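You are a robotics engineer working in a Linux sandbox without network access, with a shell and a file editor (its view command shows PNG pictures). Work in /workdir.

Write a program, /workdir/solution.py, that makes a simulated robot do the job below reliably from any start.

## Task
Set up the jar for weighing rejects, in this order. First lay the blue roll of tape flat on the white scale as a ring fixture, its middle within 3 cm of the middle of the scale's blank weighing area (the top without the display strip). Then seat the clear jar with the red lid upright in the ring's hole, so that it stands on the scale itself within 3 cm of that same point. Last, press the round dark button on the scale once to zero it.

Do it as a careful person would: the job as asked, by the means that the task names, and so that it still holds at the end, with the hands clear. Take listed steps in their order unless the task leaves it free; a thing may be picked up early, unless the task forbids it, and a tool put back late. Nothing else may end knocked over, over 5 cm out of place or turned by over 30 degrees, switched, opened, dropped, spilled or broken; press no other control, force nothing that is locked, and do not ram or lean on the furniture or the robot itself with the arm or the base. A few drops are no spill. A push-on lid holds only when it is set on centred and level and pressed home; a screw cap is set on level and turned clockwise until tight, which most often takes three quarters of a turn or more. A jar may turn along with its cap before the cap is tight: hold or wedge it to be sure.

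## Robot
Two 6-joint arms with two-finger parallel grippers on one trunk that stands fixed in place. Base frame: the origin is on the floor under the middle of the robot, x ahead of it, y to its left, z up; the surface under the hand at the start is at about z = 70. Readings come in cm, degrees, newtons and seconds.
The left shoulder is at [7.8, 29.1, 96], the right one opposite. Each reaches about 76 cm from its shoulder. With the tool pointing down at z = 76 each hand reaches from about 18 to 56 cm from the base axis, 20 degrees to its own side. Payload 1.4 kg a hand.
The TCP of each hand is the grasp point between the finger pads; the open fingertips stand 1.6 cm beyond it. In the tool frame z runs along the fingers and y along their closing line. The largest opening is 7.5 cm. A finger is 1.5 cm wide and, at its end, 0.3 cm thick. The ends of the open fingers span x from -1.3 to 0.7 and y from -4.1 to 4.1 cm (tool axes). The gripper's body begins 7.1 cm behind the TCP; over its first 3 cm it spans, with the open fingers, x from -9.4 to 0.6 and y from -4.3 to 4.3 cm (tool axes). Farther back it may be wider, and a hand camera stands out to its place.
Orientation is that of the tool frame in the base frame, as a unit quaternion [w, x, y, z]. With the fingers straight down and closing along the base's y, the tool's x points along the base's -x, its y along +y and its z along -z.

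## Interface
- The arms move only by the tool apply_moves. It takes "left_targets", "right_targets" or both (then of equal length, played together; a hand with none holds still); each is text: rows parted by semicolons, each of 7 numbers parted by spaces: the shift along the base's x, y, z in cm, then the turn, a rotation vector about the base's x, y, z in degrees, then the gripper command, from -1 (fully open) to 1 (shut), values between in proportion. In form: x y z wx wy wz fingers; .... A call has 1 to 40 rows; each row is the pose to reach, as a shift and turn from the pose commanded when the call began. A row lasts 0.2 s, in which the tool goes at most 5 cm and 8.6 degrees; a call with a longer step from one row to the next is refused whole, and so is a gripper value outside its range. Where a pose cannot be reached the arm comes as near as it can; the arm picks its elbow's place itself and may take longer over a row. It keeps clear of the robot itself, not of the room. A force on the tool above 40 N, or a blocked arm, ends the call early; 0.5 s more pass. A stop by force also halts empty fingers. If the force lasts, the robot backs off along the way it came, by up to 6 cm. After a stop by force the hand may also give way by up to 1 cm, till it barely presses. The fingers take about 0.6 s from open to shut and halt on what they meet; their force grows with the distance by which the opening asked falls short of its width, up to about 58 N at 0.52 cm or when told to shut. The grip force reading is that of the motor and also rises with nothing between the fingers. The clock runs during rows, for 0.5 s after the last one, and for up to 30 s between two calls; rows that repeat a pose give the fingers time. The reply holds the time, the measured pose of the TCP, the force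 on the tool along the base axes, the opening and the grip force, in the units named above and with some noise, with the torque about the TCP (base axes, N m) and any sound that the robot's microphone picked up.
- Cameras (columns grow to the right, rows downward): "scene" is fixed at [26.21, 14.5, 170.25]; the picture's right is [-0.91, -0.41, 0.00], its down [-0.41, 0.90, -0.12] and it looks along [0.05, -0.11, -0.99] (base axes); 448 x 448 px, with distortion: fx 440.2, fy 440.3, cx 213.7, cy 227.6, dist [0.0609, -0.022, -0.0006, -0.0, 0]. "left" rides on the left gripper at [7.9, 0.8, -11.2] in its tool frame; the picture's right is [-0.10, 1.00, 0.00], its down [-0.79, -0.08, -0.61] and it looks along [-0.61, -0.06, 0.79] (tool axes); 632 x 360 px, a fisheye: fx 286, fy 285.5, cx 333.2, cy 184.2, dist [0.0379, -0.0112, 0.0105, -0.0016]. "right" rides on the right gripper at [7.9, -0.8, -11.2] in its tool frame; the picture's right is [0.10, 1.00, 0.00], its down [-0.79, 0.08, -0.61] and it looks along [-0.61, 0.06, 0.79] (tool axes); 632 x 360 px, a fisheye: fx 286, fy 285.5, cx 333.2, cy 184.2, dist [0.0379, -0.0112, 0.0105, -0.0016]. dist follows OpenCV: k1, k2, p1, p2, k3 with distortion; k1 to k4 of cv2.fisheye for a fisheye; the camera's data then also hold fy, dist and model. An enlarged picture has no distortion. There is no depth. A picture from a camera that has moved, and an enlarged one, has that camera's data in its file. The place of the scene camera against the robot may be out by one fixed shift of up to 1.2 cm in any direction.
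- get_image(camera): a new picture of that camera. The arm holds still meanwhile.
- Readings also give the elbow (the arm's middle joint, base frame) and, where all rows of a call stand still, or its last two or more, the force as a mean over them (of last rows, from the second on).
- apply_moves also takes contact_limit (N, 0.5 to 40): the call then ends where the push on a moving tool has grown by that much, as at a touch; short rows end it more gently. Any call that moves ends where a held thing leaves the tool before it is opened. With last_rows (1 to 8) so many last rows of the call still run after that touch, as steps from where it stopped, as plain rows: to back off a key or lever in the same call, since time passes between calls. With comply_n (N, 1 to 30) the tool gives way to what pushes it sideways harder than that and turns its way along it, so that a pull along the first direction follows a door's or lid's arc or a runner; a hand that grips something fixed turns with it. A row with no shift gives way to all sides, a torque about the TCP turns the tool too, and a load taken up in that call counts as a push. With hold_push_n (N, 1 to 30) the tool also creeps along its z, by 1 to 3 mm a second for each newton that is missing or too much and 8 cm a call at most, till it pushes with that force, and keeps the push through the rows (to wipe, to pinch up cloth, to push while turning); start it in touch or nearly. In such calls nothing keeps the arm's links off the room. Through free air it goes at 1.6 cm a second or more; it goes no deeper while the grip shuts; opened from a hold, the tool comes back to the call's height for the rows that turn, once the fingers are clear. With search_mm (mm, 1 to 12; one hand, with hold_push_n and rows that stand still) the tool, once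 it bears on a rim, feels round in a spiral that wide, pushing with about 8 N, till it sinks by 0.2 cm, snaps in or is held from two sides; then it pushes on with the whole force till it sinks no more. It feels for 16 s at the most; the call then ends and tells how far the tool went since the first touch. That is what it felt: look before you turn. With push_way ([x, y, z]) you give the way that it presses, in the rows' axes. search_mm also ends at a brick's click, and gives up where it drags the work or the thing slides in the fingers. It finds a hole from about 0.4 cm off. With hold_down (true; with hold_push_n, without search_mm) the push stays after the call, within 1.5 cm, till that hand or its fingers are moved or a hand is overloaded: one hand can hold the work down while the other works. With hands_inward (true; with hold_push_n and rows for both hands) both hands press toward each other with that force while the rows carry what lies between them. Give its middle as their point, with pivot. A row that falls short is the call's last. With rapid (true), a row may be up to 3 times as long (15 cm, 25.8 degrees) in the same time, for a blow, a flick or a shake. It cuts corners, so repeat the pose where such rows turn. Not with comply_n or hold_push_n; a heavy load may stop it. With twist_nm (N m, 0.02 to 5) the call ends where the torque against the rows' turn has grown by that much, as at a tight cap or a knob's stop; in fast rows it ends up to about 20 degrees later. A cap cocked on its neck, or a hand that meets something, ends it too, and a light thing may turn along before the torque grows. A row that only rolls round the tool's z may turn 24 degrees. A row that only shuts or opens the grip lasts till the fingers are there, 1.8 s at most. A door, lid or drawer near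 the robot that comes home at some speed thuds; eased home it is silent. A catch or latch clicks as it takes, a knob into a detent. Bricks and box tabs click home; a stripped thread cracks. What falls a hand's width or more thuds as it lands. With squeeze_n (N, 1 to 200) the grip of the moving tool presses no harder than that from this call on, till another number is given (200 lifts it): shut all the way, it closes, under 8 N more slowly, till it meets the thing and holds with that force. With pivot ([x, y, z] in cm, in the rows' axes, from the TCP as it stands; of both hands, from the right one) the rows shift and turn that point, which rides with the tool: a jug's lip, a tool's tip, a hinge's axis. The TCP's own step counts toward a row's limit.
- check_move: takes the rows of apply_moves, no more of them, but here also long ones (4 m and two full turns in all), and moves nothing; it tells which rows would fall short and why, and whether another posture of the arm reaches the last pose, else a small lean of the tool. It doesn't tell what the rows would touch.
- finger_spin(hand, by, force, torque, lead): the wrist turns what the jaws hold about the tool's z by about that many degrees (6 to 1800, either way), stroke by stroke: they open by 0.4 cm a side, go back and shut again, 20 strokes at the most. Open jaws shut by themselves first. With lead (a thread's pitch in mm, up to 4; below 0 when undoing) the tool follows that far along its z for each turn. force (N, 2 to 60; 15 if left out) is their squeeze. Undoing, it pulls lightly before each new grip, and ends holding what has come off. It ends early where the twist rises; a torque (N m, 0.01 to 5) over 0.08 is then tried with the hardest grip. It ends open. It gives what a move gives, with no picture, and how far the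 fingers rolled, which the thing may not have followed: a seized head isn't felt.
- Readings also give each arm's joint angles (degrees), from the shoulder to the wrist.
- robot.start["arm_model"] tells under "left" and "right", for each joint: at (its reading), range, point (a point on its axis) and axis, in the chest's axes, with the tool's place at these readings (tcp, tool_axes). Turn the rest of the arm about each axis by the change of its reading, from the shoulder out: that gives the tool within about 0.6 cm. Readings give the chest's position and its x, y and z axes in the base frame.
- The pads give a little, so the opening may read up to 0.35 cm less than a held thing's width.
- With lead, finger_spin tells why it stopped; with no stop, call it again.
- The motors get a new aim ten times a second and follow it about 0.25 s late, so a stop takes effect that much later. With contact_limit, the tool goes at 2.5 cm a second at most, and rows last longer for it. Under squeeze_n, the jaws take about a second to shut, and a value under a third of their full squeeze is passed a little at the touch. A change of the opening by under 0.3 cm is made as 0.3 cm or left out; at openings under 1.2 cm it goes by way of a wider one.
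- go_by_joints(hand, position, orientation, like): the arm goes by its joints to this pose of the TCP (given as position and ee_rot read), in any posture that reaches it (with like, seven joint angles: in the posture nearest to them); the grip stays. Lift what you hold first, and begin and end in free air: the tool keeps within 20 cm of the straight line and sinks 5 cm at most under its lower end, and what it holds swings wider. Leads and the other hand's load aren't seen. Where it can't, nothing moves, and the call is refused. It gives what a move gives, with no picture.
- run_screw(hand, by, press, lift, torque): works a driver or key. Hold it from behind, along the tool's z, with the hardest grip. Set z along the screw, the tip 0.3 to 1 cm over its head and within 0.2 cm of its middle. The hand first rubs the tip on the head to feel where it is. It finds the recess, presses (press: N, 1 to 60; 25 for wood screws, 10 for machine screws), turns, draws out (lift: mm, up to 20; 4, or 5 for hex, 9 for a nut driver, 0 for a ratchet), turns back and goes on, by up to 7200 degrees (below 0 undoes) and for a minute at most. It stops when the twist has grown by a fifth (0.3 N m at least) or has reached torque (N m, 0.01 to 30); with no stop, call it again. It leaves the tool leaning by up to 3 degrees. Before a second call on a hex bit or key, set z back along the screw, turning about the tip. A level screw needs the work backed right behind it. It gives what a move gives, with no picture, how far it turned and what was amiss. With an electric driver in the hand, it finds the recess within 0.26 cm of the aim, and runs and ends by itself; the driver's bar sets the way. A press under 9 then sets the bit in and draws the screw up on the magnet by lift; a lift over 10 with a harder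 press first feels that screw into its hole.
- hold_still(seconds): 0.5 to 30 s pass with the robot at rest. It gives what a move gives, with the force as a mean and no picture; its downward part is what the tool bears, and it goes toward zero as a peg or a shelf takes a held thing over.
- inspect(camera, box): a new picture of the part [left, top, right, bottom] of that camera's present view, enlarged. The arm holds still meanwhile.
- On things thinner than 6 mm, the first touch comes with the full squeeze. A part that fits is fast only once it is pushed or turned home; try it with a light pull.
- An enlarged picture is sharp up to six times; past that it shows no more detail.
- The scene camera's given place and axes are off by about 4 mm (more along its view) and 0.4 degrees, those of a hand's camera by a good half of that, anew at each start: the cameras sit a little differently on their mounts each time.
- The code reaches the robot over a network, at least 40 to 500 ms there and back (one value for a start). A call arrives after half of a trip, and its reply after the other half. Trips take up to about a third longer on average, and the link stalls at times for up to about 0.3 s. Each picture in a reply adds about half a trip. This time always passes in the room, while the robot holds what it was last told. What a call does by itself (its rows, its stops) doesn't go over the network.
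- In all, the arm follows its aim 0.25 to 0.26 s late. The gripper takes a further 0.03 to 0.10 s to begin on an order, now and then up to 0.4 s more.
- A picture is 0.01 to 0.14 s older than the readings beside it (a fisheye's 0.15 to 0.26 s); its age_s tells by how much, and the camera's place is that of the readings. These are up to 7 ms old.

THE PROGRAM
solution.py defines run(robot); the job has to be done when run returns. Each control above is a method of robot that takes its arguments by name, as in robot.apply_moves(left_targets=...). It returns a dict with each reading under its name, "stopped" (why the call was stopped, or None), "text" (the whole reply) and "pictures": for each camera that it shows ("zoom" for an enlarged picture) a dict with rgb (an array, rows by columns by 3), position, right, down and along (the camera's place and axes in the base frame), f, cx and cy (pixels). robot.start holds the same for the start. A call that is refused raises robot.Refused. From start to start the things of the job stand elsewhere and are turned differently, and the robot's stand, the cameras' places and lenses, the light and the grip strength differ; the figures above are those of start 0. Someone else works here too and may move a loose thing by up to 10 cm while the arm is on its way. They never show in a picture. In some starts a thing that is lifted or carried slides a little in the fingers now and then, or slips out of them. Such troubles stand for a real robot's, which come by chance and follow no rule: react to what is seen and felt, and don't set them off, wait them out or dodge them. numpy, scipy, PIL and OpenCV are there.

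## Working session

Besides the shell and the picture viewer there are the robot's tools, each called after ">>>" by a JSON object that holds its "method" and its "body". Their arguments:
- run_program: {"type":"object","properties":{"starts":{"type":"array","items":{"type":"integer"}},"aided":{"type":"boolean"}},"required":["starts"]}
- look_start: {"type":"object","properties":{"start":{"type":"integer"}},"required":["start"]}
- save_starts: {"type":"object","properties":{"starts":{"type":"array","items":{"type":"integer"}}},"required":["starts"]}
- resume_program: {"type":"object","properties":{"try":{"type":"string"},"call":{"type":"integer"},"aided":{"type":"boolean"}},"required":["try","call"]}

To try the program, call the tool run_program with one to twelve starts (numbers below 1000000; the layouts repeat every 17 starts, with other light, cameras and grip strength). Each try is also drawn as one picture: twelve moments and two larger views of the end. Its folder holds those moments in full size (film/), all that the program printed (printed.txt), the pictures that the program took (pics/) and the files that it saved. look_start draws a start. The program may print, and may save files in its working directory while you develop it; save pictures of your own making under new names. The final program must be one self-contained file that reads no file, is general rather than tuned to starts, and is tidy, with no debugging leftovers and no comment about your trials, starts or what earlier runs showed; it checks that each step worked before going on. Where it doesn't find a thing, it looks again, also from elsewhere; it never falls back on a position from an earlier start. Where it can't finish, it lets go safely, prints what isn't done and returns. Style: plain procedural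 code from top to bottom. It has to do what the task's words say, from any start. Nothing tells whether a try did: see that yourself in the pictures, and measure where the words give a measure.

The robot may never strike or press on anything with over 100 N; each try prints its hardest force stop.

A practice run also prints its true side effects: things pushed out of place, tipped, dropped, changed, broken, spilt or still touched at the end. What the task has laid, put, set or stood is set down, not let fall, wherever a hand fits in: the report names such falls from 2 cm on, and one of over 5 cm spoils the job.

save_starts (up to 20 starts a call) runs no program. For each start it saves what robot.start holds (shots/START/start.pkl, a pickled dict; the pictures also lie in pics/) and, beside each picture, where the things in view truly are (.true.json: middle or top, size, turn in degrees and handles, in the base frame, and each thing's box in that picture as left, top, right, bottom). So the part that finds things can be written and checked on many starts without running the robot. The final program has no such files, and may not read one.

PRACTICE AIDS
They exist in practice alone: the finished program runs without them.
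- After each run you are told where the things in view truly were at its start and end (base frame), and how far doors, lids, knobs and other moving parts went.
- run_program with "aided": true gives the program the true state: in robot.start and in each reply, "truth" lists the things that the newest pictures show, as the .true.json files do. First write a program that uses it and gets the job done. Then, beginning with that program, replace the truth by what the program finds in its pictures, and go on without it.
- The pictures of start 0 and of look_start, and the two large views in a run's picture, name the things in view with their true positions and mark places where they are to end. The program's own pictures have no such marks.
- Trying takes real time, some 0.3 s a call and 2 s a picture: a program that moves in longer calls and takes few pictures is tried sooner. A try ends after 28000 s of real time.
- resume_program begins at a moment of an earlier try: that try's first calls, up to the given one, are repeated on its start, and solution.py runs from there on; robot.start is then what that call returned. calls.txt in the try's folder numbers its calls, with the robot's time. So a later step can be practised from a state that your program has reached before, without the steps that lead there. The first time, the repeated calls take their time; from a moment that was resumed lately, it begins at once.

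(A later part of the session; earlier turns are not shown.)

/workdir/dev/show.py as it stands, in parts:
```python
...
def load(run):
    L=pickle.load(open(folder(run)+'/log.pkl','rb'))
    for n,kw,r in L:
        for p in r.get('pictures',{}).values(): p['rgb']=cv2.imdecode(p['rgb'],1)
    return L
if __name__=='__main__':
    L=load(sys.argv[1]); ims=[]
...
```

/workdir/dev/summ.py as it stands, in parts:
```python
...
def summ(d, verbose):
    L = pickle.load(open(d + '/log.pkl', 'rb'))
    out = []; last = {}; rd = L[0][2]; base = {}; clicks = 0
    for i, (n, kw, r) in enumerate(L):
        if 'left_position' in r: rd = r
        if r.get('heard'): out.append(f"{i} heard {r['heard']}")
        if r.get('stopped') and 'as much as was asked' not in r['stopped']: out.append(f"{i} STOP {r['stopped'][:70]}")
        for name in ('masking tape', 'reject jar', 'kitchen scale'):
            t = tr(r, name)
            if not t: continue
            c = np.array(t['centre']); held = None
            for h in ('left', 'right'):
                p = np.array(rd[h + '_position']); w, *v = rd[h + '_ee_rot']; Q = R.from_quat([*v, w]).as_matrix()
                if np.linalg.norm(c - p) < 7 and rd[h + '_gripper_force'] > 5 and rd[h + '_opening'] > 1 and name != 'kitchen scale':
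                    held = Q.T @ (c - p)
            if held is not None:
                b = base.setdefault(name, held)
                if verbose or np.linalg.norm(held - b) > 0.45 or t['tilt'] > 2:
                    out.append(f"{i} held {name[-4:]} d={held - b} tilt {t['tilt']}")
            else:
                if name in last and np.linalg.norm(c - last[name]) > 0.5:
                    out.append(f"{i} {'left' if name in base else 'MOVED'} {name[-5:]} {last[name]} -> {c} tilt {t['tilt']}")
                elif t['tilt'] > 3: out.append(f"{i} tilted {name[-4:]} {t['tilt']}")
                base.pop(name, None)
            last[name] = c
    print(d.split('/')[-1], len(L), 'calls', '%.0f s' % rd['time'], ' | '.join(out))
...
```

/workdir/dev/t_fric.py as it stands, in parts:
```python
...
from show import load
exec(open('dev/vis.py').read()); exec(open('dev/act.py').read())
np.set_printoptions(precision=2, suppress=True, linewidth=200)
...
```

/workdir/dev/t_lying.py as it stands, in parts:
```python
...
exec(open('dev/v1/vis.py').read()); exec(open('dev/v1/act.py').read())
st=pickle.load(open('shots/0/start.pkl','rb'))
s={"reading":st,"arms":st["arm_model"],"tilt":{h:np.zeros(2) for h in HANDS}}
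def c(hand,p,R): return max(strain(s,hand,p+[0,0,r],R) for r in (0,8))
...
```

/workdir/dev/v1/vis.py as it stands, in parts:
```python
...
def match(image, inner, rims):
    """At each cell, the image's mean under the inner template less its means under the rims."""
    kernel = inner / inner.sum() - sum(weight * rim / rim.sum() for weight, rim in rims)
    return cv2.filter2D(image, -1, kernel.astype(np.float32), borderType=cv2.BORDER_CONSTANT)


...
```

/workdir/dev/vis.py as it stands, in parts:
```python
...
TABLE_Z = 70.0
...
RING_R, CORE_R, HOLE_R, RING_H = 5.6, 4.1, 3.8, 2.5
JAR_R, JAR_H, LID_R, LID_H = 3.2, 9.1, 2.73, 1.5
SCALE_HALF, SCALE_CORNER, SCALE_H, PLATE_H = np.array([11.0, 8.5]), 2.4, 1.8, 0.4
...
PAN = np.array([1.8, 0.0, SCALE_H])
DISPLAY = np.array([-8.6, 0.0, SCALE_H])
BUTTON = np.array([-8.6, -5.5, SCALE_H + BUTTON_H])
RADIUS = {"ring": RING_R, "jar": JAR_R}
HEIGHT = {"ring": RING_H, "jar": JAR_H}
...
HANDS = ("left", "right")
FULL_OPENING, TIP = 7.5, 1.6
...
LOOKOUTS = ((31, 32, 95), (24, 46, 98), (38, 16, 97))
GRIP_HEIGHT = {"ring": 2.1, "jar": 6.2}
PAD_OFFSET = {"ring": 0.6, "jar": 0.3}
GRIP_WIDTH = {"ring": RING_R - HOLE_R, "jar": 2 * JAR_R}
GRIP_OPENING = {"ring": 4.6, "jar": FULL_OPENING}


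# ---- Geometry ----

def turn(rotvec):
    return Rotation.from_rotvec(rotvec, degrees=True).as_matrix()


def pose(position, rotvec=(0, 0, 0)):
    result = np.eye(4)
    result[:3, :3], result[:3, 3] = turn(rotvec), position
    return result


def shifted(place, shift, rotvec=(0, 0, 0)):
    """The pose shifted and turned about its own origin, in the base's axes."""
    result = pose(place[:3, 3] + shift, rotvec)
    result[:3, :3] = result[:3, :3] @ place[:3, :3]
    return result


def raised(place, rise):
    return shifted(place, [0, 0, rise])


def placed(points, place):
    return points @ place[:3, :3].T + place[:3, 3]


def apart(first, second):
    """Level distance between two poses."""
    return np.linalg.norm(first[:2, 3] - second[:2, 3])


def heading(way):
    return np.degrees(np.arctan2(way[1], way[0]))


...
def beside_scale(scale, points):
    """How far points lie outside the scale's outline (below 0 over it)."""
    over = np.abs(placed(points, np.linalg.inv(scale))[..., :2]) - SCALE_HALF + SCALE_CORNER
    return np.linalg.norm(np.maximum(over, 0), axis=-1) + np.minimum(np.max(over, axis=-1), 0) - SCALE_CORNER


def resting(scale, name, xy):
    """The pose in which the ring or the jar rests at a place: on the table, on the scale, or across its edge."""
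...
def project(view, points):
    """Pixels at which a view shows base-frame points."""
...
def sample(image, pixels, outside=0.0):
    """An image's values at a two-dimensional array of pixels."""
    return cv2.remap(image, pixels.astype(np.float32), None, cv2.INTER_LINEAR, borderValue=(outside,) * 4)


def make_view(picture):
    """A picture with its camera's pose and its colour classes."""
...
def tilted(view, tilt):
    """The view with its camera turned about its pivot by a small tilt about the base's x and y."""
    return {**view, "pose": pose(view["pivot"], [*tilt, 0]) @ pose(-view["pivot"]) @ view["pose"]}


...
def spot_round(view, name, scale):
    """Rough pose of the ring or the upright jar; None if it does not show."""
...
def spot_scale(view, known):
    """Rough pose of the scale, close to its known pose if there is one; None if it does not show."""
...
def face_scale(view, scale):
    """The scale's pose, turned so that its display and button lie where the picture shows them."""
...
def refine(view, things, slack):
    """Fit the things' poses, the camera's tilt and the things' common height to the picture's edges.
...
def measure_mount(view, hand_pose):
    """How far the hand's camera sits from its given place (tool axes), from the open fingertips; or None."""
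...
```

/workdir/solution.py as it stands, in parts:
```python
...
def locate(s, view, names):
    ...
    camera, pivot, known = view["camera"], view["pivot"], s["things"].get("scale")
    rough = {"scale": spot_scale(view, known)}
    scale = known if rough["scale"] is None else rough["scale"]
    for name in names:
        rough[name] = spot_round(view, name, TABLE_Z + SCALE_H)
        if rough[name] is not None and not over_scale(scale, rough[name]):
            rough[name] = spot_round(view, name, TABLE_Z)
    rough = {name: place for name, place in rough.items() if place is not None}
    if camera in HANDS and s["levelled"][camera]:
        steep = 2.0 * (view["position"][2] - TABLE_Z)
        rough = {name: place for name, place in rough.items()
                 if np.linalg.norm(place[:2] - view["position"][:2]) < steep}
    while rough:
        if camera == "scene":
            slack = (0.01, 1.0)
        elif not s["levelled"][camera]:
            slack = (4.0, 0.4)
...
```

View /workdir/pics/m1.png

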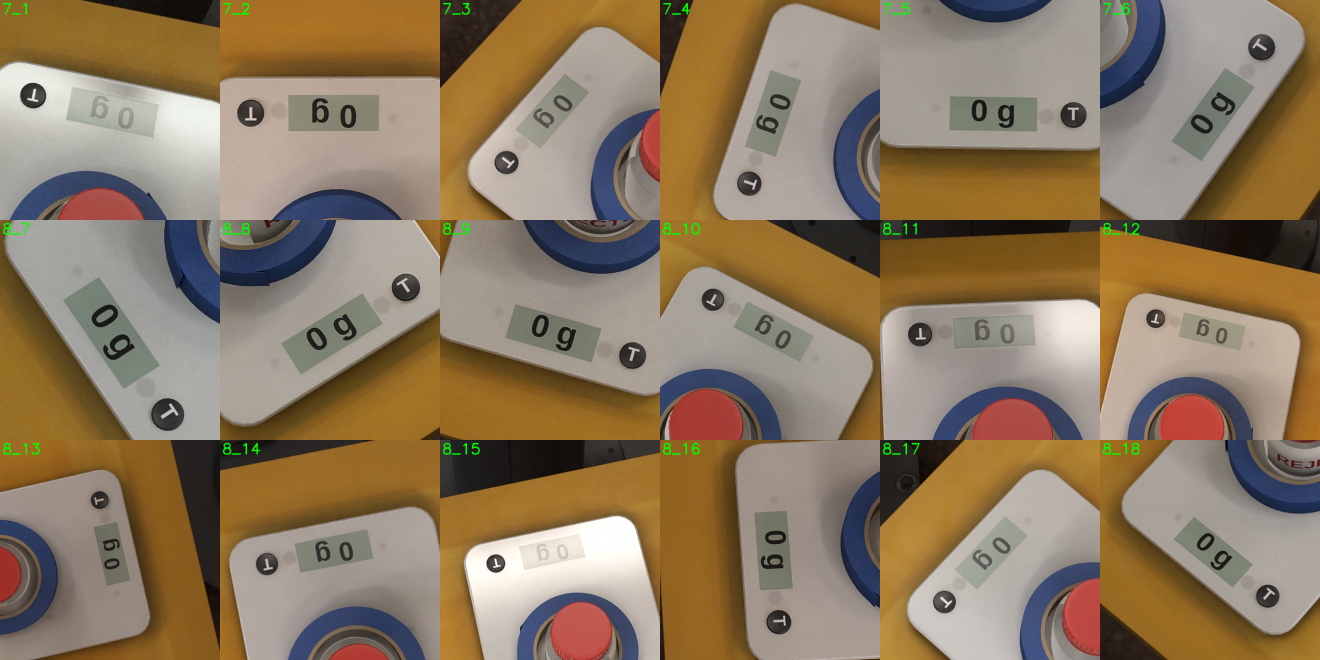

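```bash
cd /workdir && cat > dev/act.py <<'EOF'


# ---- Arms ----

def bearing(s, hand, place):
    """Direction from the hand's shoulder to a pose."""
    return heading(place[:2, 3] - s["arms"][hand]["point"][0][:2])


def hand_tilt(s, hand, place):
    """How the hand truly tilts against its readings at a pose; the tilt swings round with the arm."""
    return turn([0, 0, bearing(s, hand, place)]) @ s["tilt"][hand]


def tool(s, hand):
    """The hand's pose, corrected by the tilt seen in its pictures."""
    w, *xyz = s["reading"][hand + "_ee_rot"]
    read = pose(s["reading"][hand + "_position"], Rotation.from_quat([*xyz, w]).as_rotvec(degrees=True))
    return shifted(read, 0, hand_tilt(s, hand, read))


def as_read(s, hand, place):
    """The orientation that the readings give when the hand is truly at this pose."""
    return Rotation.from_matrix(shifted(place, 0, -hand_tilt(s, hand, place))[:3, :3])


def pointing_down(position, yaw):
    return pose(position, [0, 0, yaw]) @ pose(0, [0, 180, 0])


def send(s, hand, rows, **options):
    """Run rows of shifts and turns. Gives whether they ran to their end."""
    fingers = 1 - 2 * s["opening"][hand] / FULL_OPENING
    text = "; ".join(" ".join(f"{value:.3f}" for value in (*row, fingers)) for row in rows)
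    s["reading"] = s["robot"].apply_moves(**{hand + "_targets": text}, **options)
    return not s["reading"]["stopped"]


def move(s, hand, goal, step=3.0):
    """One straight move, at most step a row."""
    here = tool(s, hand)
    spin = (as_read(s, hand, goal) * as_read(s, hand, here).inv()).as_rotvec(degrees=True)
    way = np.r_[goal[:3, 3] - here[:3, 3], spin]
    count = int(np.clip(np.ceil(max(np.linalg.norm(way[:3]) / step, np.linalg.norm(spin) / 6)), 1, 39))
    return send(s, hand, [way * min(k / count, 1) for k in range(1, count + 2)])


def settle(s, hand, goal, within, step=3.0):
    """Come to rest at a pose. Small errors of height are left, as the joints' friction makes reversals coarse."""
    here = tool(s, hand)
    if Rotation.from_matrix(goal[:3, :3].T @ here[:3, :3]).magnitude() > np.radians(120):
        middle = pose((here[:3, 3] + goal[:3, 3]) / 2)
        if not move(s, hand, pointing_down(middle[:3, 3], bearing(s, hand, middle)), step):
            return False
    aim = goal
    for _ in range(4):
        if not move(s, hand, aim, step):
            return False
        here = tool(s, hand)
        above = here[2, 3] - goal[2, 3]
        if apart(here, goal) < within and abs(above) < 0.5 + within:
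            return True
        aim = raised(goal, above - 0.05) if abs(above) < 0.5 else goal
    return apart(here, goal) < within + 0.5 and abs(above) < 1.5


def lower(s, hand, goal, rises):
    """Go down through these heights over the goal. False if something holds the hand up on the way."""
    for rise in rises:
        if not move(s, hand, raised(goal, rise), step=0.6) or tool(s, hand)[2, 3] > goal[2, 3] + max(rise, 0) + 1.0:
            return False
    return True


def set_fingers(s, hand, opening):
    s["opening"][hand] = opening
    send(s, hand, np.zeros((4, 6)), squeeze_n=30)


def holds(s, hand, name):
    """Whether the shut fingers stand as far apart as the thing is thick."""
    return s["opening"][hand] == 0 and abs(s["reading"][hand + "_opening"] - GRIP_WIDTH[name]) < 0.7


def park(s, hand, lookout=LOOKOUTS[0]):
    """Lift the hand clear and take it to its own side of the table, open."""
    here = tool(s, hand)
    if here[2, 3] < TABLE_Z + 14:
        move(s, hand, raised(here, TABLE_Z + 16 - here[2, 3]), step=2.0)
    s["opening"][hand] = FULL_OPENING
    goal = pointing_down(np.multiply(lookout, [1, 1 if hand == "left" else -1, 1]), 0)
    if apart(here, goal) > 3 or here[2, 3] < goal[2, 3] - 3:
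        settle(s, hand, goal, 2.5, step=4.0)


# ---- Choosing a hand and a grip ----

def strain(s, hand, place):
    """How near its joint limits the arm comes at this pose: 0 at ease, OUT_OF_REACH beyond them."""
    model = s["arms"][hand]
    angles, (low, high) = np.array(model["at"], float), np.array(model["range"]).T
    position, rotation = place[:3, 3] - s["reading"]["chest position"], as_read(s, hand, place).as_matrix()
    for _ in range(20):
        link, points, axes = np.eye(4), [], []
        steps = turn(np.array(model["axis"]) * (angles - model["at"])[:, None])
        for point, axis, step in zip(np.array(model["point"]), model["axis"], steps):
            points.append(placed(point, link))
            axes.append(link[:3, :3] @ axis)
            link[:3, 3], link[:3, :3] = placed(point - step @ point, link), link[:3, :3] @ step
        tcp, axes = placed(np.array(model["tcp"]), link), np.array(axes)
        spin = Rotation.from_matrix(rotation @ model["tool_axes"] @ link[:3, :3].T).as_rotvec()
        error = np.r_[position - tcp, 15 * spin]
        if np.linalg.norm(error) < 0.1:
            return np.sum(np.maximum(JOINT_MARGINS - np.minimum(angles - low, high - angles), 0))
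        jacobian = np.r_[np.cross(axes, tcp - points).T, 15 * axes.T]
        change = np.degrees(jacobian.T @ np.linalg.solve(jacobian @ jacobian.T + np.eye(6), error))
        angles = np.clip(angles + np.clip(change, -25, 25), low, high)
    return OUT_OF_REACH


def crowding(things, place, opening):
    """How far the hand at this pose comes within a safe distance of the things."""
    half = opening / 2 + 0.4
    hull = [[0, side * half, z] for side in (-1, 1) for z in (TIP, 0)]
    hull += [[x, side * (half + 1.2), -3.5] for side in (-1, 1) for x in (0.6, -3.5)]
    hull += [[x, y, -7.1] for x in (0.6, -4.4, -9.4) for y in (-5.5, 0, 5.5)] + [[7.9, 0, -9.0], [10.0, 0, -10.0]]
    points, total = placed(np.array(hull), place), 0.0
    for name, thing in things.items():
        x, y, z = placed(points, np.linalg.inv(thing)).T
        if name == "scale":
            gaps = np.maximum(beside_scale(thing, points), z - SCALE_H + 1.5)
        else:
            gaps = np.maximum(np.hypot(x, y) - RADIUS[name], np.maximum(z - HEIGHT[name], -z))
        total += max(0.0, 1.5 - np.min(gaps))
    return total


def best_turn(s, hand, name, place, grip):
    """The thing's pose, turned about its own axis as suits this grip best: (effort, pose)."""
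    others = {n: p for n, p in s["things"].items() if n != name and (n == "scale" or apart(p, place) > 3)}
    best = (OUT_OF_REACH, place)
    for yaw in range(0, 360, 15):
        turned = place @ pose(0, [0, 0, yaw])
        hand_pose = turned @ grip
        twist = abs((heading(hand_pose[:, 1]) + 90 - bearing(s, hand, hand_pose)) % 360 - 180)
        if twist < 135 and hand_pose[2, 2] < -0.5:
            effort = 0.25 * twist + 60 * abs(hand_pose[2, 1]) + 40 * crowding(others, hand_pose, GRIP_OPENING[name])
            for rise in (0, 8):
                effort += strain(s, hand, raised(hand_pose, rise)) if effort < best[0] else 0
            best = min(best, (effort, turned), key=lambda choice: choice[0])
    return best


def plan_carry(s, name, goal):
    """The hand and the grip with which a thing is best taken to the goal; None if there is none."""
    place = s["things"][name]
    best = (OUT_OF_REACH, None)
    for hand in HANDS:
        for lean in (0, 10, 20) if is_upright(place) else (55, -50):
            for aside in (-1, 1) if name == "ring" else (0,):
                grip = pose([0, 0, GRIP_HEIGHT[name]], [0, 180 - lean, 0])
                grip = grip @ pose([PAD_OFFSET[name], aside * (RING_R + HOLE_R) / 2, 0])
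                effort, turned = best_turn(s, hand, name, place, grip)
                effort += abs(lean)
                if effort < best[0]:
                    effort += best_turn(s, hand, name, goal, grip)[0]
                    best = min(best, (effort, (hand, np.linalg.inv(place) @ turned @ grip)), key=lambda choice: choice[0])
    note('plan', name, best[0], best[1] and best[1][0], best[1] and (place @ best[1][1])[:3, 1:].T)
    return best[1]


def is_upright(place):
    return place[2, 2] > 0.8


# ---- Looking ----

def look(s, camera):
    """A new view, with what is known of that camera's errors taken out."""
    view = {**make_view(s["robot"].get_image(camera=camera)["pictures"][camera]), "camera": camera}
    if camera in HANDS:
        here, mounts = tool(s, camera), s["mounts"][camera]
        view = tilted({**view, "pivot": here[:3, 3]}, hand_tilt(s, camera, here)[:2])
        mount = measure_mount(view, here) if s["reading"][camera + "_opening"] > FULL_OPENING - 0.05 else None
        if mount is not None:
            mounts.append(mount)
        if mounts:
            view["pose"] = shifted(view["pose"], here[:3, :3] @ np.median(mounts, axis=0))
    return view


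def locate(s, view, names):
    """Poses of the scale and the named things, as far as the view fixes them. Also learns a hand's tilt."""
    camera, known = view["camera"], s["things"].get("scale")
    rough = {"scale": spot_scale(view, known)}
    scale = known if rough["scale"] is None else rough["scale"]
    rough.update({name: spot_round(view, name, scale) for name in names})
    levelled = camera in s["levelled"]
    sight = 2 * (view["pose"][2, 3] - TABLE_Z) if levelled else np.inf
    rough = {name: place for name, place in rough.items() if place is not None and apart(place, view["pose"]) < sight}
    slack = {"scale": [50, 50, 0, 0, 0, 50], "ring": [50, 50, 0, 0, 0, 0], "jar": [50, 50, 0, 0, 0, 0]}
    if camera in HANDS and "ring" in rough:
        if scale is not None and -1 < beside_scale(scale, rough["ring"][:3, 3]) < RING_R:
            slack["ring"][2:5] = 1, 8, 8
        if "jar" in rough and apart(rough["jar"], rough["ring"]) < RING_R + 1:
            slack["jar"][2] = 2
    while rough:
        if camera == "scene":
            slack["view"] = [0, 0, 1.0]
        else:
            slack["view"] = [0, 0, 0.4] if list(rough) == ["jar"] else [0.7, 0.7, 0.4] if levelled else [4, 4, 0.4]
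        found, tilt, firmness = refine(view, rough, slack)
        weakest = min(firmness, key=firmness.get)
        if firmness[weakest] < 0.25:
            note('weak', weakest, rough[weakest][:3, 3], found[weakest][:3, 3], round(firmness[weakest], 2))
            del rough[weakest]
            continue
        if "scale" in found and known is None:
            found["scale"] = face_scale(tilted(view, tilt), found["scale"])
        if camera in HANDS:
            s["tilt"][camera] += turn([0, 0, -bearing(s, camera, tool(s, camera))]) @ [*tilt, 0]
            s["levelled"] |= {camera} if firmness.get("scale", 0) > 0.4 else set()
        note(camera, s["tilt"].get(camera, ''), {n: (p[:3, 3], round(heading(p[:, 0]), 1) if n == 'scale' else round(np.degrees(np.arccos(min(p[2, 2], 1)))), round(firmness[n], 2)) for n, p in found.items()})
        return found
    note(camera, 'nothing')
    return {}


def survey(s):
    """Find all three things anew with the hands out of the way, from further lookouts if one is missing."""
    s["things"] = {}
    for lookout in LOOKOUTS:
        for hand in HANDS:
            park(s, hand, lookout)
        for camera in ("scene", *HANDS):
            s["things"] = {**locate(s, look(s, camera), ("ring", "jar")), **s["things"]}
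        if len(s["things"]) == 3:
            return True
    return False


def check_grip(s, view, name, grip):
    """The grip as the hand's picture shows it now, since things can slide in the fingers."""
    here = tool(s, view["camera"])
    lean = 5 if name == "ring" else 0
    slack = {"view": [0, 0, 0], name: [2, 2, 2, lean, lean, 0]}
    found, _, firmness = refine(view, {name: here @ np.linalg.inv(grip)}, slack)
    note('held', name, (np.linalg.inv(here) @ found[name])[:3, 2:].T, round(firmness[name], 2))
    return np.linalg.inv(found[name]) @ here if firmness[name] > 0.2 else grip


def reads_zero(s):
    """Whether the display's figures are as short as "0 g", in an enlarged picture."""
    scale, step = s["things"]["scale"], 0.05
    middle = project(look(s, "scene"), placed(DISPLAY, scale))[0]
    box = np.r_[middle - 38, middle + 38].astype(int).tolist()
    view = make_view(s["robot"].inspect(camera="scene", box=box)["pictures"]["zoom"])
    cells = np.stack(np.meshgrid(np.arange(-0.6, 0.6, step), np.arange(-3.4, 3.4, step), [0.0]), -1)[:, :, 0]
    patch = sample(view["shade"]["grey"], project(view, placed(DISPLAY + cells.reshape(-1, 3), scale)).reshape(*cells.shape[:2], 2))
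    ink = cv2.morphologyEx(patch, cv2.MORPH_BLACKHAT, np.ones((11, 1), np.uint8)).max(axis=1)
    length = np.ptp(np.flatnonzero(ink >= 0.5 * ink.max())) * step
    note('display', length, ink.max())
    return 2.3 < length < 3.5


# ---- Steps of the job ----

def pick(s, hand, name, grip):
    """Home in on a thing with the hand's camera and take hold of it. Gives the grip as it came out, or None."""
    place, clear = s["things"][name], HEIGHT[name] + TIP - GRIP_HEIGHT[name]
    for rise, within in ((max(clear + 7, 13), 1.5), (clear + 3.5, 0.6), (clear + 1.6, 0.3)):
        if not settle(s, hand, raised(place @ grip, rise), within):
            return None
        seen = locate(s, look(s, hand), ("ring", "jar")).get(name)
        if seen is None or apart(seen, place) > 4 or is_upright(seen) != is_upright(place):
            return None
        place, s["opening"][hand] = seen, GRIP_OPENING[name]
    if not settle(s, hand, raised(place @ grip, clear + 0.6), 0.2) or not lower(s, hand, place @ grip, (clear / 2, 0)):
        return None
    note('before grip', tool(s, hand)[:3, 3] - (place @ grip)[:3, 3])
    grip = np.linalg.inv(place) @ tool(s, hand)
    set_fingers(s, hand, 0)
    if not holds(s, hand, name):
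        set_fingers(s, hand, GRIP_OPENING[name])
        return None
    s["things"][name] = place
    return check_grip(s, look(s, hand), name, grip)


def travel_height(s, name, start, goal):
    """How high a carried thing's foot has to be to clear what lies near its way."""
    way = np.linspace(start[:3, 3], goal[:3, 3], 30)
    top = TABLE_Z + SCALE_H
    for other in set(HEIGHT) - {name}:
        place = s["things"][other]
        if np.min(np.linalg.norm((way - place[:3, 3])[:, :2], axis=1)) < RING_R + JAR_R + 3:
            top = max(top, place[2, 3] + HEIGHT[other])
    return top + 3


def set_down(s, hand, name, grip, goal, onto=None):
    """Take the held thing to the goal and lower it until it stands. Gives whether it does.

    onto names the thing that the goal lies on; the hand's camera then homes in on that.
    """
    here, rim = tool(s, hand), RING_H if onto == "ring" else 0
    height = travel_height(s, name, here, goal)
    if not move(s, hand, raised(here, height + GRIP_HEIGHT[name] - here[2, 3]), step=1.5):
        return False
    grip = check_grip(s, look(s, hand), name, grip)
    goal = best_turn(s, hand, name, goal, grip)[1].copy()
    rise, found = height - goal[2, 3], onto is None
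    for back in (0, 7, -7):
        if not settle(s, hand, raised(goal, rise) @ grip @ pose([back, 0, 0]), 1.0, step=2.0):
            return False
        view = look(s, hand)
        grip = check_grip(s, view, name, grip)
        seen = locate(s, view, ("ring",) if onto == "ring" else ()) if onto else {}
        if onto in seen:
            goal[:3, 3], found = placed(PAN, seen["scale"]) if onto == "scale" else seen["ring"][:3, 3], True
        if found:
            break
    if not found or not settle(s, hand, raised(goal, rise) @ grip, 1.0, step=2.0):
        return False
    for _ in range(3):
        if not settle(s, hand, raised(goal, rim + 1.7) @ grip, 0.3):
            return False
        view = look(s, hand)
        grip = check_grip(s, view, name, grip)
        if onto == "ring":
            goal[:3, 3] = locate(s, view, ("ring",)).get("ring", goal)[:3, 3]
        if not settle(s, hand, raised(goal, rim + 0.8) @ grip, 0.2):
            return False
        if lower(s, hand, goal @ grip, (1.0, -0.4) if rim else (-0.4,)):
            note('down', tool(s, hand)[:3, 3] - (goal @ grip)[:3, 3])
            return holds(s, hand, name)
        note('held up', tool(s, hand)[:3, 3] - (goal @ grip)[:3, 3])
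        if not holds(s, hand, name):
            return False
    return False


def carry(s, name, goal, onto=None):
    """Move a thing to the goal. If it cannot be set down there, it goes back to where it was taken from."""
    plan = plan_carry(s, name, goal)
    if plan is None:
        return
    hand, grip = plan[0], pick(s, plan[0], name, plan[1])
    if grip is None:
        return
    if not set_down(s, hand, name, grip, goal, onto) and holds(s, hand, name):
        set_down(s, hand, name, grip, resting(s["things"]["scale"], name, s["things"][name][:2, 3]))
    if holds(s, hand, name):
        set_fingers(s, hand, GRIP_OPENING[name])
        move(s, hand, raised(tool(s, hand), 2.0), step=1.0)


def press_button(s):
    """Press the button once with shut fingers. Gives whether it clicked."""
    button, others = placed(BUTTON, s["things"]["scale"]), {name: s["things"][name] for name in HEIGHT}
    choices = []
    for hand in HANDS:
        for twist in range(-90, 91, 15):
            goal = pointing_down(button + [0, 0, TIP], bearing(s, hand, pose(button)) + twist)
            effort = sum(strain(s, hand, raised(goal, rise)) for rise in (0, 10))
            choices.append((effort + 40 * crowding(others, goal, 0) + 0.25 * abs(twist), hand, goal))
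    _, hand, goal = min(choices, key=lambda choice: choice[0])
    s["opening"][hand], sightings = 0, 0
    for rise, within in ((12, 1.5), (4.5, 0.6), (2.2, 0.3)):
        if not settle(s, hand, raised(goal, rise), within):
            return False
        seen = locate(s, look(s, hand), ("ring",))
        if "scale" in seen:
            goal[:3, 3], sightings = placed(BUTTON, seen["scale"]) + [0, 0, TIP], sightings + 1
    if sightings < 2 or not settle(s, hand, raised(goal, 1.0), 0.2):
        return False
    going, clicked = move(s, hand, raised(goal, -1.0), step=0.6), False
    for _ in range(6):
        clicked = "click" in str(s["reading"].get("heard"))
        note('press', tool(s, hand)[:3, 3] - goal[:3, 3])
        going = going and send(s, hand, [[0, 0, -0.6, 0, 0, 0]] * 2)
        if clicked or not going:
            break
    clicked |= "click" in str(s["reading"].get("heard"))
    move(s, hand, raised(goal, 12))
    return clicked


def arrange(s):
    """Bring the ring and then the jar to their places, looking anew after each move. Gives what is not done."""
    home = None
    for rounds_left in range(8, -1, -1):
        if not survey(s):
            return "could not find the " + " and the ".join({"scale", "ring", "jar"} - set(s["things"]))
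        scale, ring, jar = (s["things"][name] for name in ("scale", "ring", "jar"))
        pan, home = pose(placed(PAN, scale)), pose([*jar[:2, 3], TABLE_Z]) if home is None else home
        seated = is_upright(jar) and apart(jar, ring) < 1.2
        if seated and max(apart(ring, pan), apart(jar, pan)) < 2.5:
            return None
        laid = apart(ring, pan) < 1.8
        if not rounds_left:
            return "the jar is not seated in the ring" if laid else "the ring is not laid on the scale"
        in_the_way = min(apart(jar, pan), apart(jar, ring)) < RING_R + JAR_R + 1
        if not is_upright(jar) or (in_the_way and not laid):
            carry(s, "jar", home)
        elif not laid:
            carry(s, "ring", pan, onto="scale")
        else:
            carry(s, "jar", ring, onto="ring")


def run(robot):
    s = {"robot": robot, "reading": robot.start, "arms": robot.start["arm_model"], "things": {}, "levelled": set(),
         "opening": dict.fromkeys(HANDS, FULL_OPENING), "tilt": {hand: np.zeros(3) for hand in HANDS},
         "mounts": {hand: [] for hand in HANDS}}
    trouble = arrange(s)
    if trouble:
        print(f"Not done: {trouble}; the scale is not zeroed.")
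        return
    note('zero before', reads_zero(s))
    for _ in range(3):
        clicked = press_button(s)
        if not survey(s):
            break
        if reads_zero(s) or clicked:
            print("Done.")
            return
    print("Not done: the scale is not zeroed.")
EOF
python3 - <<'EOF'
import re
p='/workdir/dev/vis.py'; t=open(p).read()
t=t.replace('''GRIP_OPENING = {"ring": 4.6, "jar": FULL_OPENING}
''','''GRIP_OPENING = {"ring": 4.6, "jar": FULL_OPENING}
JOINT_MARGINS = np.array([10, 10, 0, 38, 12, 15, 20])
OUT_OF_REACH = 500.0
''')
open(p,'w').write(t)
EOF
cat > dev/t_vis.py <<'EOF'
"""Survey offline on the saved starts."""
import pickle, numpy as np, glob, json, sys, time
exec(open('dev/vis.py').read()); exec(open('dev/act.py').read())
np.set_printoptions(precision=2, suppress=True, linewidth=220, legacy='1.25')
notes=[]
def note(*a): notes.append(' '.join(str(x).replace('array','') for x in a))
class R:
    def __init__(s,st): s.st=st
    def get_image(s,camera): return {"pictures":{camera:s.st["pictures"][camera]}}
def fresh(st): return {"robot": R(st), "reading": st, "arms": st["arm_model"], "things": {}, "levelled": set(),
         "opening": dict.fromkeys(HANDS, FULL_OPENING), "tilt": {hand: np.zeros(3) for hand in HANDS}, "mounts": {hand: [] for hand in HANDS}}
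if __name__=='__main__':
  cams=[]
  for d in sorted(glob.glob('shots/*'),key=lambda x:int(x.split('/')[1])):
    st=pickle.load(open(d+'/start.pkl','rb')); s=fresh(st); cams.append(st['pictures']['scene']['position'])
    T={}
    for f in glob.glob(d+'/pics/*.true.json'):
        j=json.load(open(f)); j=j if isinstance(j,list) else j.get('things',j)
        for t in j: T[t['name']]=t
    tr={'scale':T['kitchen scale']['centre'],'ring':T['masking tape']['centre'],'jar':T['reject jar']['centre']}
    out=[]; notes.clear(); t0=time.time()
    for cam in ('scene',*HANDS):
        f=locate(s,look(s,cam),('ring','jar')); s['things']={**f,**s['things']}
        out.append(cam[0]+':'+' '.join('%s%.1f'%(n[0],np.linalg.norm(p[:2,3]-tr[n][:2]))+('(%.0f)'%heading(p[:,0]) if n=='scale' else '') for n,p in f.items()))
    print(d.split('/')[1], ' | '.join(out), '' if len(s['things'])==3 else 'MISSING', '%.1fs'%(time.time()-t0), [n for n in notes if n.startswith('weak')] if '-w' in sys.argv else '')
  print(np.min(cams,0),np.max(cams,0))
EOF
python3 dev/t_vis.py
```

```text
0 s:s1.0(0) r0.8 j1.2 | l:s0.6(0) r0.7 j0.3 | r:s0.3(-1) r0.4 j0.5  0.6s 
1 s:s1.1(-0) r1.3 j1.0 | l:s0.5(3) r2.7 j0.6 | r:s0.6(-1) r0.4 j0.7  0.6s 
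2 s:s0.8(0) r0.8 j0.8 | l:s0.4(-0) j0.3 | r:s0.7(2) r0.2  0.6s 
3 s:s0.7(-0) r0.7 j0.7 | l:s0.2(0) r0.5 j0.1 | r:s5.1(5) r3.1  0.5s 
4 s:s0.9(0) r0.8 | l:s0.3(-1) r0.9 j0.4 | r:s1.6(-3) r0.8 j2.3  0.6s 
5 s:s0.5(-0) r0.7 j0.6 | l:s0.6(-0) r0.8 j0.4 | r:s0.4(-1) r0.6 j0.7  0.6s 
6 s:s0.7(-0) r0.6 j0.8 | l:s0.3(1) r0.9 j0.1 | r:s2.4(-7) r1.6 j3.7  0.6s 
7 s:s0.8(0) r0.7 | l:s0.9(5) r3.0 j0.6 | r:s1.1(2) r0.5 j1.6  0.6s 
8 s:s0.7(-0) r0.7 j0.8 | l:s0.3(-0) r0.5 j0.0 | r:s1.6(5) r0.9 j3.4  0.6s 
9 s:s0.9(0) r0.9 j0.9 | l:s1.5(-5) r3.9 j1.3 | r:s1.2(-3) r0.8  0.5s 
10 s:s0.9(-0) r1.0 j0.8 | l:s0.7(1) r1.3 j0.8 | r:s3.3(-3) r2.0 j4.7  0.5s 
11 s:s0.5(0) r0.5 j0.4 | l:s0.8(3) r1.7 j1.5 | r:s0.6(2) r0.6 j1.2  0.6s 
12 s:s1.5(-0) r1.5 j1.4 | l:s0.5(-3) r1.8 j0.9 | r:s2.4(-2)  0.6s 
13 s:s0.5(-0) r0.6 j0.6 | l:s0.7(-0) r0.9 j0.8 | r:s3.1(-3) r1.9  0.6s 
14 s:s1.7(0) r1.6 j1.7 | l:s0.6(-1) r1.0 j0.7 | r:s1.3(2) r0.3  0.5s 
15 s:s1.4(0) r1.4 | l:s0.2(0) r0.3 j0.3 | r:s0.3(-0) r0.3  0.5s 
16 s:s0.5(-0) r0.5 j0.5 | l:s0.6(0) r0.9 j0.7 | r:s0.5(-1) r0.1 j0.7  0.6s 
101 s:s0.8(-0) r0.7 j0.9 | l:s0.9(-0) r1.0 j0.9 | r:s0.6(-1) r0.1  0.5s 
102 s:s1.0(-1) r1.3 j0.7 | l:s0.5(1) r0.8 j0.3 | r:s0.3(-1) r0.3 j0.7  0.6s 
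103 s:s1.6(0) r1.4 j1.5 | l:s0.4(4) r2.8 j0.7 | r:s0.5(-1) r0.3 j0.6  0.6s 
104 s:s0.4(-0) r0.3 j0.6 | l:s0.4(0) r0.6 j0.4 | r:s0.6(2) r0.2  0.5s 
105 s:s1.0(-0) r1.1 j0.9 | l:s0.2(-0) r0.4 j0.1 | r:s4.7(5) r3.0  0.5s 
106 s:s0.8(0) r0.9 j0.8 | l:s0.3(-1) r0.8 j0.4 | r:s2.0(-3) r1.3 j2.4  0.6s 
107 s:s0.6(-0) r0.6 j0.6 | l:s0.5(-0) | r:s0.4(-1) r0.6  0.5s 
108 s:s1.4(-0) r1.5 j1.3 | l:s0.3(1) r0.9 j0.1 | r:s2.0(-6) r1.7 j3.3  0.6s 
109 s:s1.2(0) r1.3 j0.9 | l:s1.0(5) r3.0 j0.5 | r:s1.2(2) r0.5 j1.7  0.6s 
110 s:s1.4(0) r1.2 j1.4 | l:s0.3(-0) r0.4 j0.0 | r:s4.8(6) r2.4  0.5s 
111 s:s0.6(-0) r0.8 j0.6 | l:s1.4(-5) r3.8 j1.4 | r:s1.6(-3) r1.4 j2.2  0.6s 
112 s:s0.6(-0) r0.6 j0.6 | l:s0.6(1) r1.1 j0.6 | r:s0.7(-4) r0.6 j2.5  0.6s 
113 s:s0.9(0) r0.8 | l:s1.0(3) r2.0 j1.4 | r:s0.6(2) r0.6 j1.3  0.6s 
114 s:s0.4(-0) r0.5 j0.2 | l:s0.7(-3) j1.0 | r:s2.8(-2)  0.7s 
115 s:s1.1(0) r1.2 j0.9 | l:s0.8(-0) r1.0 j0.8 | r:s1.1(-3) r1.3 j2.5  0.6s 
116 s:s0.6(-0) r0.7 j0.6 | l:s0.6(-1) r1.0 j0.6 | r:s1.1(2) r1.1 j1.8  0.6s 
117 s:s0.7(0) r0.7 j0.7 | l:s0.3(1) | r:s0.8(-0) r0.7 j0.8  0.6s 
118 s:s0.6(-0) r0.5 j0.6 | l:s0.5(0) r0.7 j0.5 | r:s0.4(-1) r0.1 j0.6  0.6s 
119 s:s0.2(0) r0.2 j0.3 | l:s0.4(0) r0.6 j0.2 | r:s0.4(-1) r0.4 j0.3  0.6s 
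120 s:s0.7(-0) r0.7 j0.6 | l:s0.4(4) r2.8 j0.9 | r:s0.5(-1) r0.4 j0.6  0.6s 
121 s:s0.5(-0) r0.4 j0.6 | l:s0.3(-0) r0.5 j0.2 | r:s0.6(2) r0.2  0.5s 
122 s:s0.8(0) r0.6 j0.9 | l:s0.2(-0) r0.4 j0.0 | r:s4.7(5) r2.9  0.6s 
123 s:s0.1(-0) r0.2 j0.2 | l:s0.2(-1) r0.5 j0.5 | r:s1.4(-2) r0.8 j1.9  0.6s 
124 s:s0.5(0) r0.3 j0.6 | l:s0.6(-0) r0.8 j0.6 | r:s0.4(-1) r0.5  0.6s 
125 s:s0.6(0) r0.5 j0.7 | l:s0.4(1) r0.9 j0.1 | r:s2.0(-7) r1.2 j3.6  0.6s 
126 s:s0.3(-0) r0.4 j0.4 | l:s0.8(5) r2.8 j0.6 | r:s1.0(2) r0.6 j1.5  0.6s 
127 s:s1.6(-0) r1.5 j1.6 | l:s0.4(0) r0.5 j0.1 | r:s1.7(6) r1.0 j3.5  0.6s 
128 s:s0.6(0) r0.7 j0.5 | l:s1.6(-5) r4.2 j1.0 | r:s1.4(-3) r0.9 j2.2  0.6s 
129 s:s1.2(0) r1.4 j1.0 | l:s0.4(2) r1.1 j1.0 | r:s0.8(-4) r0.5 j2.6  0.6s 
130 s:s0.9(-0) r0.9 | l:s1.0(3) r2.4 j1.2 | r:s0.5(2) r0.7 j1.1  0.7s 
131 s:s1.2(-0) r1.3 j1.0 | l:s0.6(-3) r2.0 j1.0 | r:s2.3(-2) r1.6  0.5s 
132 s:s1.4(0) r1.4 j1.3 | l:s0.7(-0) r0.9 j0.6 | r:s3.2(-3) r2.0  0.6s 
133 s:s0.5(-0) r0.6 j0.5 | l:s0.9(-1) j1.0 | r:s0.8(1) r0.5  0.6s 
134 s:s0.7(-0) r0.9 j0.6 | l:s0.3(0) r0.6 j0.5 | r:s0.7(0) r0.8 j0.9  0.6s 
135 s:s0.2(-0) j0.2 | l:s0.6(0) r0.8 j0.5 | r:s0.8(-1) r0.3 j0.9  0.6s 
136 s:s0.9(-0) r1.0 j0.9 | l:s0.6(0) r0.7 j0.3 | r:s0.3(-1) r0.4 j0.3  0.6s 
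137 s:s0.8(-0) r0.8 j0.7 | l:s0.6(4) r3.0 j0.6 | r:s0.8(-1) r0.5 j0.9  0.6s 
138 s:s0.6(-0) r0.7 j0.6 | l:s0.4(0) r0.6 j0.2 | r:s0.6(2) r0.2  0.6s 
139 s:s1.4(-0) r1.4 j1.3 | l:s0.5(0) r0.6 j0.3 | r:s5.0(6) r3.2  0.6s 
140 s:s0.3(-1) r0.6 j0.3 | l:s0.4(-2) r1.0 j0.6 | r:s1.6(-3) r0.8 j2.2  0.6s 
[  2.77 -38.21 156.03] [ 84.9   22.04 233.44]
```

```bash
cd /workdir && python3 - <<'EOF'
p='dev/act.py'; t=open(p).read()
t=t.replace('''    for rise, within in ((max(clear + 7, 13), 1.5), (clear + 3.5, 0.6), (clear + 1.6, 0.3)):
''','''    for rise, within, surprise in ((13, 1.5, 7), (clear + 3.5, 0.6, 2.5), (clear + 1.6, 0.3, 1.2)):
''').replace("apart(seen, place) > 4 or is_upright(seen)","apart(seen, place) > surprise or is_upright(seen)")
open(p,'w').write(t)
EOF
cat > dev/summ.py <<'EOF'
"""One line a try: events from the logs (and from the truth, where aided)."""
import sys, glob, pickle, re, numpy as np
np.set_printoptions(precision=1, suppress=True, linewidth=200, legacy='1.25')
def tr(r, name):
    for t in r.get('truth', []):
        if t['name'] == name: return t
def summ(d):
    L = pickle.load(open(d + '/log.pkl', 'rb'))
    out = []; last = {}; rd = L[0][2]; was = {}
    for i, (n, kw, r) in enumerate(L):
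        if 'left_position' in r: rd = r
        if r.get('heard'): out.append((i, f"{r['heard']}"))
        if r.get('stopped'): out.append((i, "STOP " + re.sub(r'.*hand\): ', '', r['stopped'])[:30]))
        for name in ('masking tape', 'reject jar', 'kitchen scale'):
            t = tr(r, name)
            if not t: continue
            c = np.array(t['centre'])
            held = any(np.linalg.norm(c - rd[h + '_position']) < (7 if 'tape' in name else 4) and rd[h + '_gripper_force'] > 5 and (1 < rd[h + '_opening'] < 3 if 'tape' in name else rd[h + '_opening'] > 5) for h in ('left', 'right'))
            if held:
                if t['tilt'] > 3 and t['tilt'] > was.get(name, 0) + 1: out.append((i, f"held {name[-4:]} tilt {t['tilt']}"))
                was[name] = max(t['tilt'], was.get(name, 0))
            else:
                if name in last and np.linalg.norm(c - last[name]) > 0.45:
                    out.append((i, f"{'let' if name in was else 'MOVED'} {name[-4:]} {c - last[name]} tilt {t['tilt']}"))
                was.pop(name, None)
            last[name] = c
    n = 0; end = ''
    for l in open(d + '/printed.txt'):
        m = re.match(r'(\d+) ', l)
        if m: n = int(m.group(1))
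        elif re.match(r'\s+\* (held up|zero before True)', l): out.append((n, l.strip()[2:]))
        elif l.strip() and not l.startswith(' '): end += l.strip()[:100]
    e = L[-1][2]; fin = ''
    if tr(e, 'kitchen scale pan') and tr(e, 'reject jar') and tr(e, 'masking tape'):
        p = np.array(tr(e, 'kitchen scale pan')['top'][:2])
        fin = ' '.join('%.1f@%.1f' % (np.linalg.norm(tr(e, k)['centre'][:2] - p), tr(e, k)['centre'][2]) for k in ('masking tape', 'reject jar'))
    print(d.split('/')[-1], len(L), 'calls', '%.0fs' % rd['time'], fin, end, ' | '.join(f'{i} {x}' for i, x in sorted(out)))
for a in sys.argv[1:]:
    pat = f'runs/{int(a.split("_")[0]):03d}_start' + (a.split('_')[1] if '_' in a else '*')
    for d in sorted(glob.glob(pat), key=lambda x: int(x.split('start')[1])): summ(d)
EOF
cat dev/vis.py dev/act.py dev/wrap.py > solution.py && python3 -c "import ast;ast.parse(open('solution.py').read())" && python3 dev/summ.py 8 | cut -c1-250
```

```text
008_start7 87 calls 87s 0.2@73.0 0.3@76.2  20 held tape tilt 5 | 22 held tape tilt 7 | 27 STOP the force on the tool changed  | 29 let tape [-0.1  0.  -0.6] tilt 0 | 59 STOP the force on the tool changed  | 76 click
008_start8 87 calls 85s 0.3@73.0 0.4@76.2  27 STOP the force on the tool changed  | 60 STOP the force on the tool changed  | 76 click
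008_start9 87 calls 116s 0.4@73.0 0.4@76.2  27 STOP the force on the tool changed  | 76 click
008_start10 96 calls 93s 0.1@73.0 0.1@76.2  8 MOVED tape [-0.8 -5.   0. ] tilt 0 | 37 STOP the force on the tool changed  | 67 STOP the force on the tool changed  | 68 STOP the force on the tool changed  | 69 STOP the force on the tool changed  | 71 
008_start11 85 calls 104s 0.3@73.0 0.1@76.2  58 STOP the force on the tool changed  | 74 click
008_start12 107 calls 159s 0.3@73.0 0.2@76.2  20 STOP the held thing left the tool;  | 20 let tape [-0.4  4.3 -3.4] tilt 0 | 46 STOP the force on the tool changed  | 78 STOP the force on the tool changed  | 79 STOP the force on the tool changed  | 96
008_start13 88 calls 88s 0.8@73.0 1.0@76.2  27 STOP the force on the tool changed  | 77 click
008_start14 90 calls 93s 0.3@73.0 0.4@76.2  27 STOP the force on the tool changed  | 79 click
008_start15 97 calls 119s 0.3@73.0 0.4@76.2  8 MOVED tape [ 1.  -7.   0.1] tilt 0 | 9 MOVED tape [ 0.4 -2.9 -0.1] tilt 0 | 35 STOP the force on the tool changed  | 67 STOP the force on the tool changed  | 86 click
008_start16 91 calls 127s 0.2@73.0 0.8@76.2  26 STOP the force on the tool changed  | 60 STOP the force on the tool changed  | 61 STOP the force on the tool changed  | 80 click
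008_start17 85 calls 91s 0.1@73.0 0.4@76.2  26 STOP the force on the tool changed  | 56 STOP the force on the tool changed  | 57 STOP the force on the tool changed  | 58 STOP the force on the tool changed  | 60 let  jar [ 0.   0.  -2.3] tilt 0 | 74 c
008_start18 95 calls 116s 0.8@73.0 1.0@76.2  8 MOVED tape [2.6 5.4 0. ] tilt 0 | 35 STOP the force on the tool changed  | 65 STOP the force on the tool changed  | 66 STOP the force on the tool changed  | 67 STOP the force on the tool changed  | 69 le
```

>>> {"method": "run_program", "body": {"starts": [5,12,17], "aided": true}}

```text
start 5: the program ran to its end; ended at 94 s after 86 calls; force stops 0; side effects: none; picture: runs/009_start5/film.png
truly, at the start (base frame, cm): masking tape middle [34.3, -31.6, 71.2], turned 151.0 degrees; kitchen scale pan top [46.8, 2.0, 71.8], turned -90.0 degrees; reject jar middle [30.7, 25.3, 74.4], turned 100.0 degrees; kitchen scale tare button middle [36.4, -3.5, 71.9], slid to -0.0 (shut 0.0, open 0.2); jar lid middle [30.7, 25.3, 78.4], turned 100.0 degrees; kitchen scale middle [45.0, 2.0, 70.9], turned -90.0 degrees; rubber stamp middle [63.0, 22.0, 73.4], turned -95.0 degrees; desk lamp middle [67.5, 31.6, 92.8], turned 20.0 degrees
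truly, at the end (base frame, cm): masking tape middle [46.6, 2.1, 73.0], turned 163.0 degrees; kitchen scale pan top [46.8, 2.0, 71.8], turned -90.0 degrees; reject jar middle [46.6, 1.9, 76.2], turned 20.0 degrees; kitchen scale tare button middle [36.4, -3.5, 71.9], slid to -0.0 (shut 0.0, open 0.2); jar lid middle [46.6, 1.9, 80.2], turned 20.0 degrees; desk lamp middle [67.5, 31.6, 92.8], turned 20.0 degrees; rubber stamp middle [63.0, 22.0, 73.4], turned -95.0 degrees; kitchen scale middle [45.0, 2.0, 70.9], turned -90.0 degrees; green parts tray middle [66.5, -31.0, 71.7], turned 84.0 degrees
truly, parts that move: kitchen scale tare button slides from 0 (shut) to 2 (open) mm: -0 at the start, -0 to 2 on the way, -0 at the end; cord lock button slides from 0 (shut) to 3 (open) mm: -0 at the start, -0 to -0 on the way, -0 at the end; desk lamp switch slides from 0 (shut) to 2 (open) mm: -0 at the start, -0 to -0 on the way, -0 at the end

start 12: the program ran to its end; ended at 120 s after 79 calls; force stops 0; side effects: none; picture: runs/009_start12/film.png
truly, at the start (base frame, cm): masking tape middle [47.2, -27.7, 71.2], turned 170.0 degrees; kitchen scale pan top [41.8, 2.0, 71.8], turned -90.0 degrees; reject jar middle [35.4, 34.2, 74.4], turned -4.0 degrees; kitchen scale tare button middle [31.4, -3.5, 71.9], slid to -0.0 (shut 0.0, open 0.2); jar lid middle [35.4, 34.2, 78.4], turned -4.0 degrees; kitchen scale middle [40.0, 2.0, 70.9], turned -90.0 degrees; rubber stamp middle [58.0, 22.0, 73.4], turned -95.0 degrees; desk lamp middle [62.5, 31.6, 92.8], turned 20.0 degrees; white parts tray middle [60.5, -50.0, 71.5], turned 93.0 degrees; desk lamp switch middle [64.4, 39.9, 72.2], slid to -0.0 (shut 0.0, open 0.2); index card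 middle [74.0, 23.0, 70.0], turned -88.0 degrees
truly, at the end (base frame, cm): masking tape middle [42.0, 2.2, 73.0], turned -162.0 degrees; kitchen scale pan top [41.8, 2.0, 71.8], turned -90.0 degrees; reject jar middle [41.4, 2.3, 76.2], turned -39.0 degrees; kitchen scale tare button middle [31.4, -3.5, 71.9], slid to -0.0 (shut 0.0, open 0.2); desk lamp middle [62.5, 31.6, 92.8], turned 20.0 degrees; jar lid middle [41.4, 2.3, 80.2], turned -39.0 degrees; rubber stamp middle [58.0, 22.0, 73.4], turned -95.0 degrees; green parts tray middle [61.5, -31.0, 71.7], turned 84.0 degrees; kitchen scale middle [40.0, 2.0, 70.9], turned -90.0 degrees; desk lamp switch middle [64.4, 39.9, 72.2], slid to -0.0 (shut 0.0, open 0.2); white parts tray middle [60.5, -50.0, 71.5], turned 93.0 degrees
truly, parts that move: kitchen scale tare button slides from 0 (shut) to 2 (open) mm: -0 at the start, -0 to 2 on the way, -0 at the end; desk lamp switch slides from 0 (shut) to 2 (open) mm: -0 at the start, -0 to -0 on the way, -0 at the end; cord lock button slides from 0 (shut) to 3 (open) mm: -0 at the start, -0 to -0 on the way, -0 at the end

start 17: the program ran to its end; ended at 159 s after 138 calls; force stops 0; side effects: none; picture: runs/009_start17/film.png
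truly, at the start (base frame, cm): masking tape middle [35.5, -23.3, 71.2], turned 160.0 degrees; kitchen scale pan top [46.8, 2.0, 71.8], turned -90.0 degrees; reject jar middle [45.7, 36.7, 74.4], turned -119.0 degrees; kitchen scale tare button middle [36.4, -3.5, 71.9], slid to -0.0 (shut 0.0, open 0.2); kitchen scale middle [45.0, 2.0, 70.9], turned -90.0 degrees; jar lid middle [45.7, 36.7, 78.4], turned -119.0 degrees; rubber stamp middle [63.0, 22.0, 73.4], turned -95.0 degrees
truly, at the end (base frame, cm): masking tape middle [47.2, 2.2, 73.0], turned -155.0 degrees; kitchen scale pan top [46.8, 2.0, 71.8], turned -90.0 degrees; reject jar middle [46.9, 2.1, 76.2], turned -166.0 degrees; kitchen scale tare button middle [36.4, -3.5, 71.9], slid to -0.0 (shut 0.0, open 0.2); jar lid middle [46.9, 2.1, 80.2], turned -166.0 degrees; desk lamp middle [67.5, 31.6, 92.8], turned 20.0 degrees; rubber stamp middle [63.0, 22.0, 73.4], turned -95.0 degrees; kitchen scale middle [45.0, 2.0, 70.9], turned -90.0 degrees; green parts tray middle [66.5, -31.0, 71.7], turned 84.0 degrees
truly, parts that move: kitchen scale tare button slides from 0 (shut) to 2 (open) mm: -0 at the start, -0 to 2 on the way, -0 at the end; cord lock button slides from 0 (shut) to 3 (open) mm: -0 at the start, -0 to -0 on the way, -0 at the end; desk lamp switch slides from 0 (shut) to 2 (open) mm: -0 at the start, -0 to -0 on the way, -0 at the end
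```

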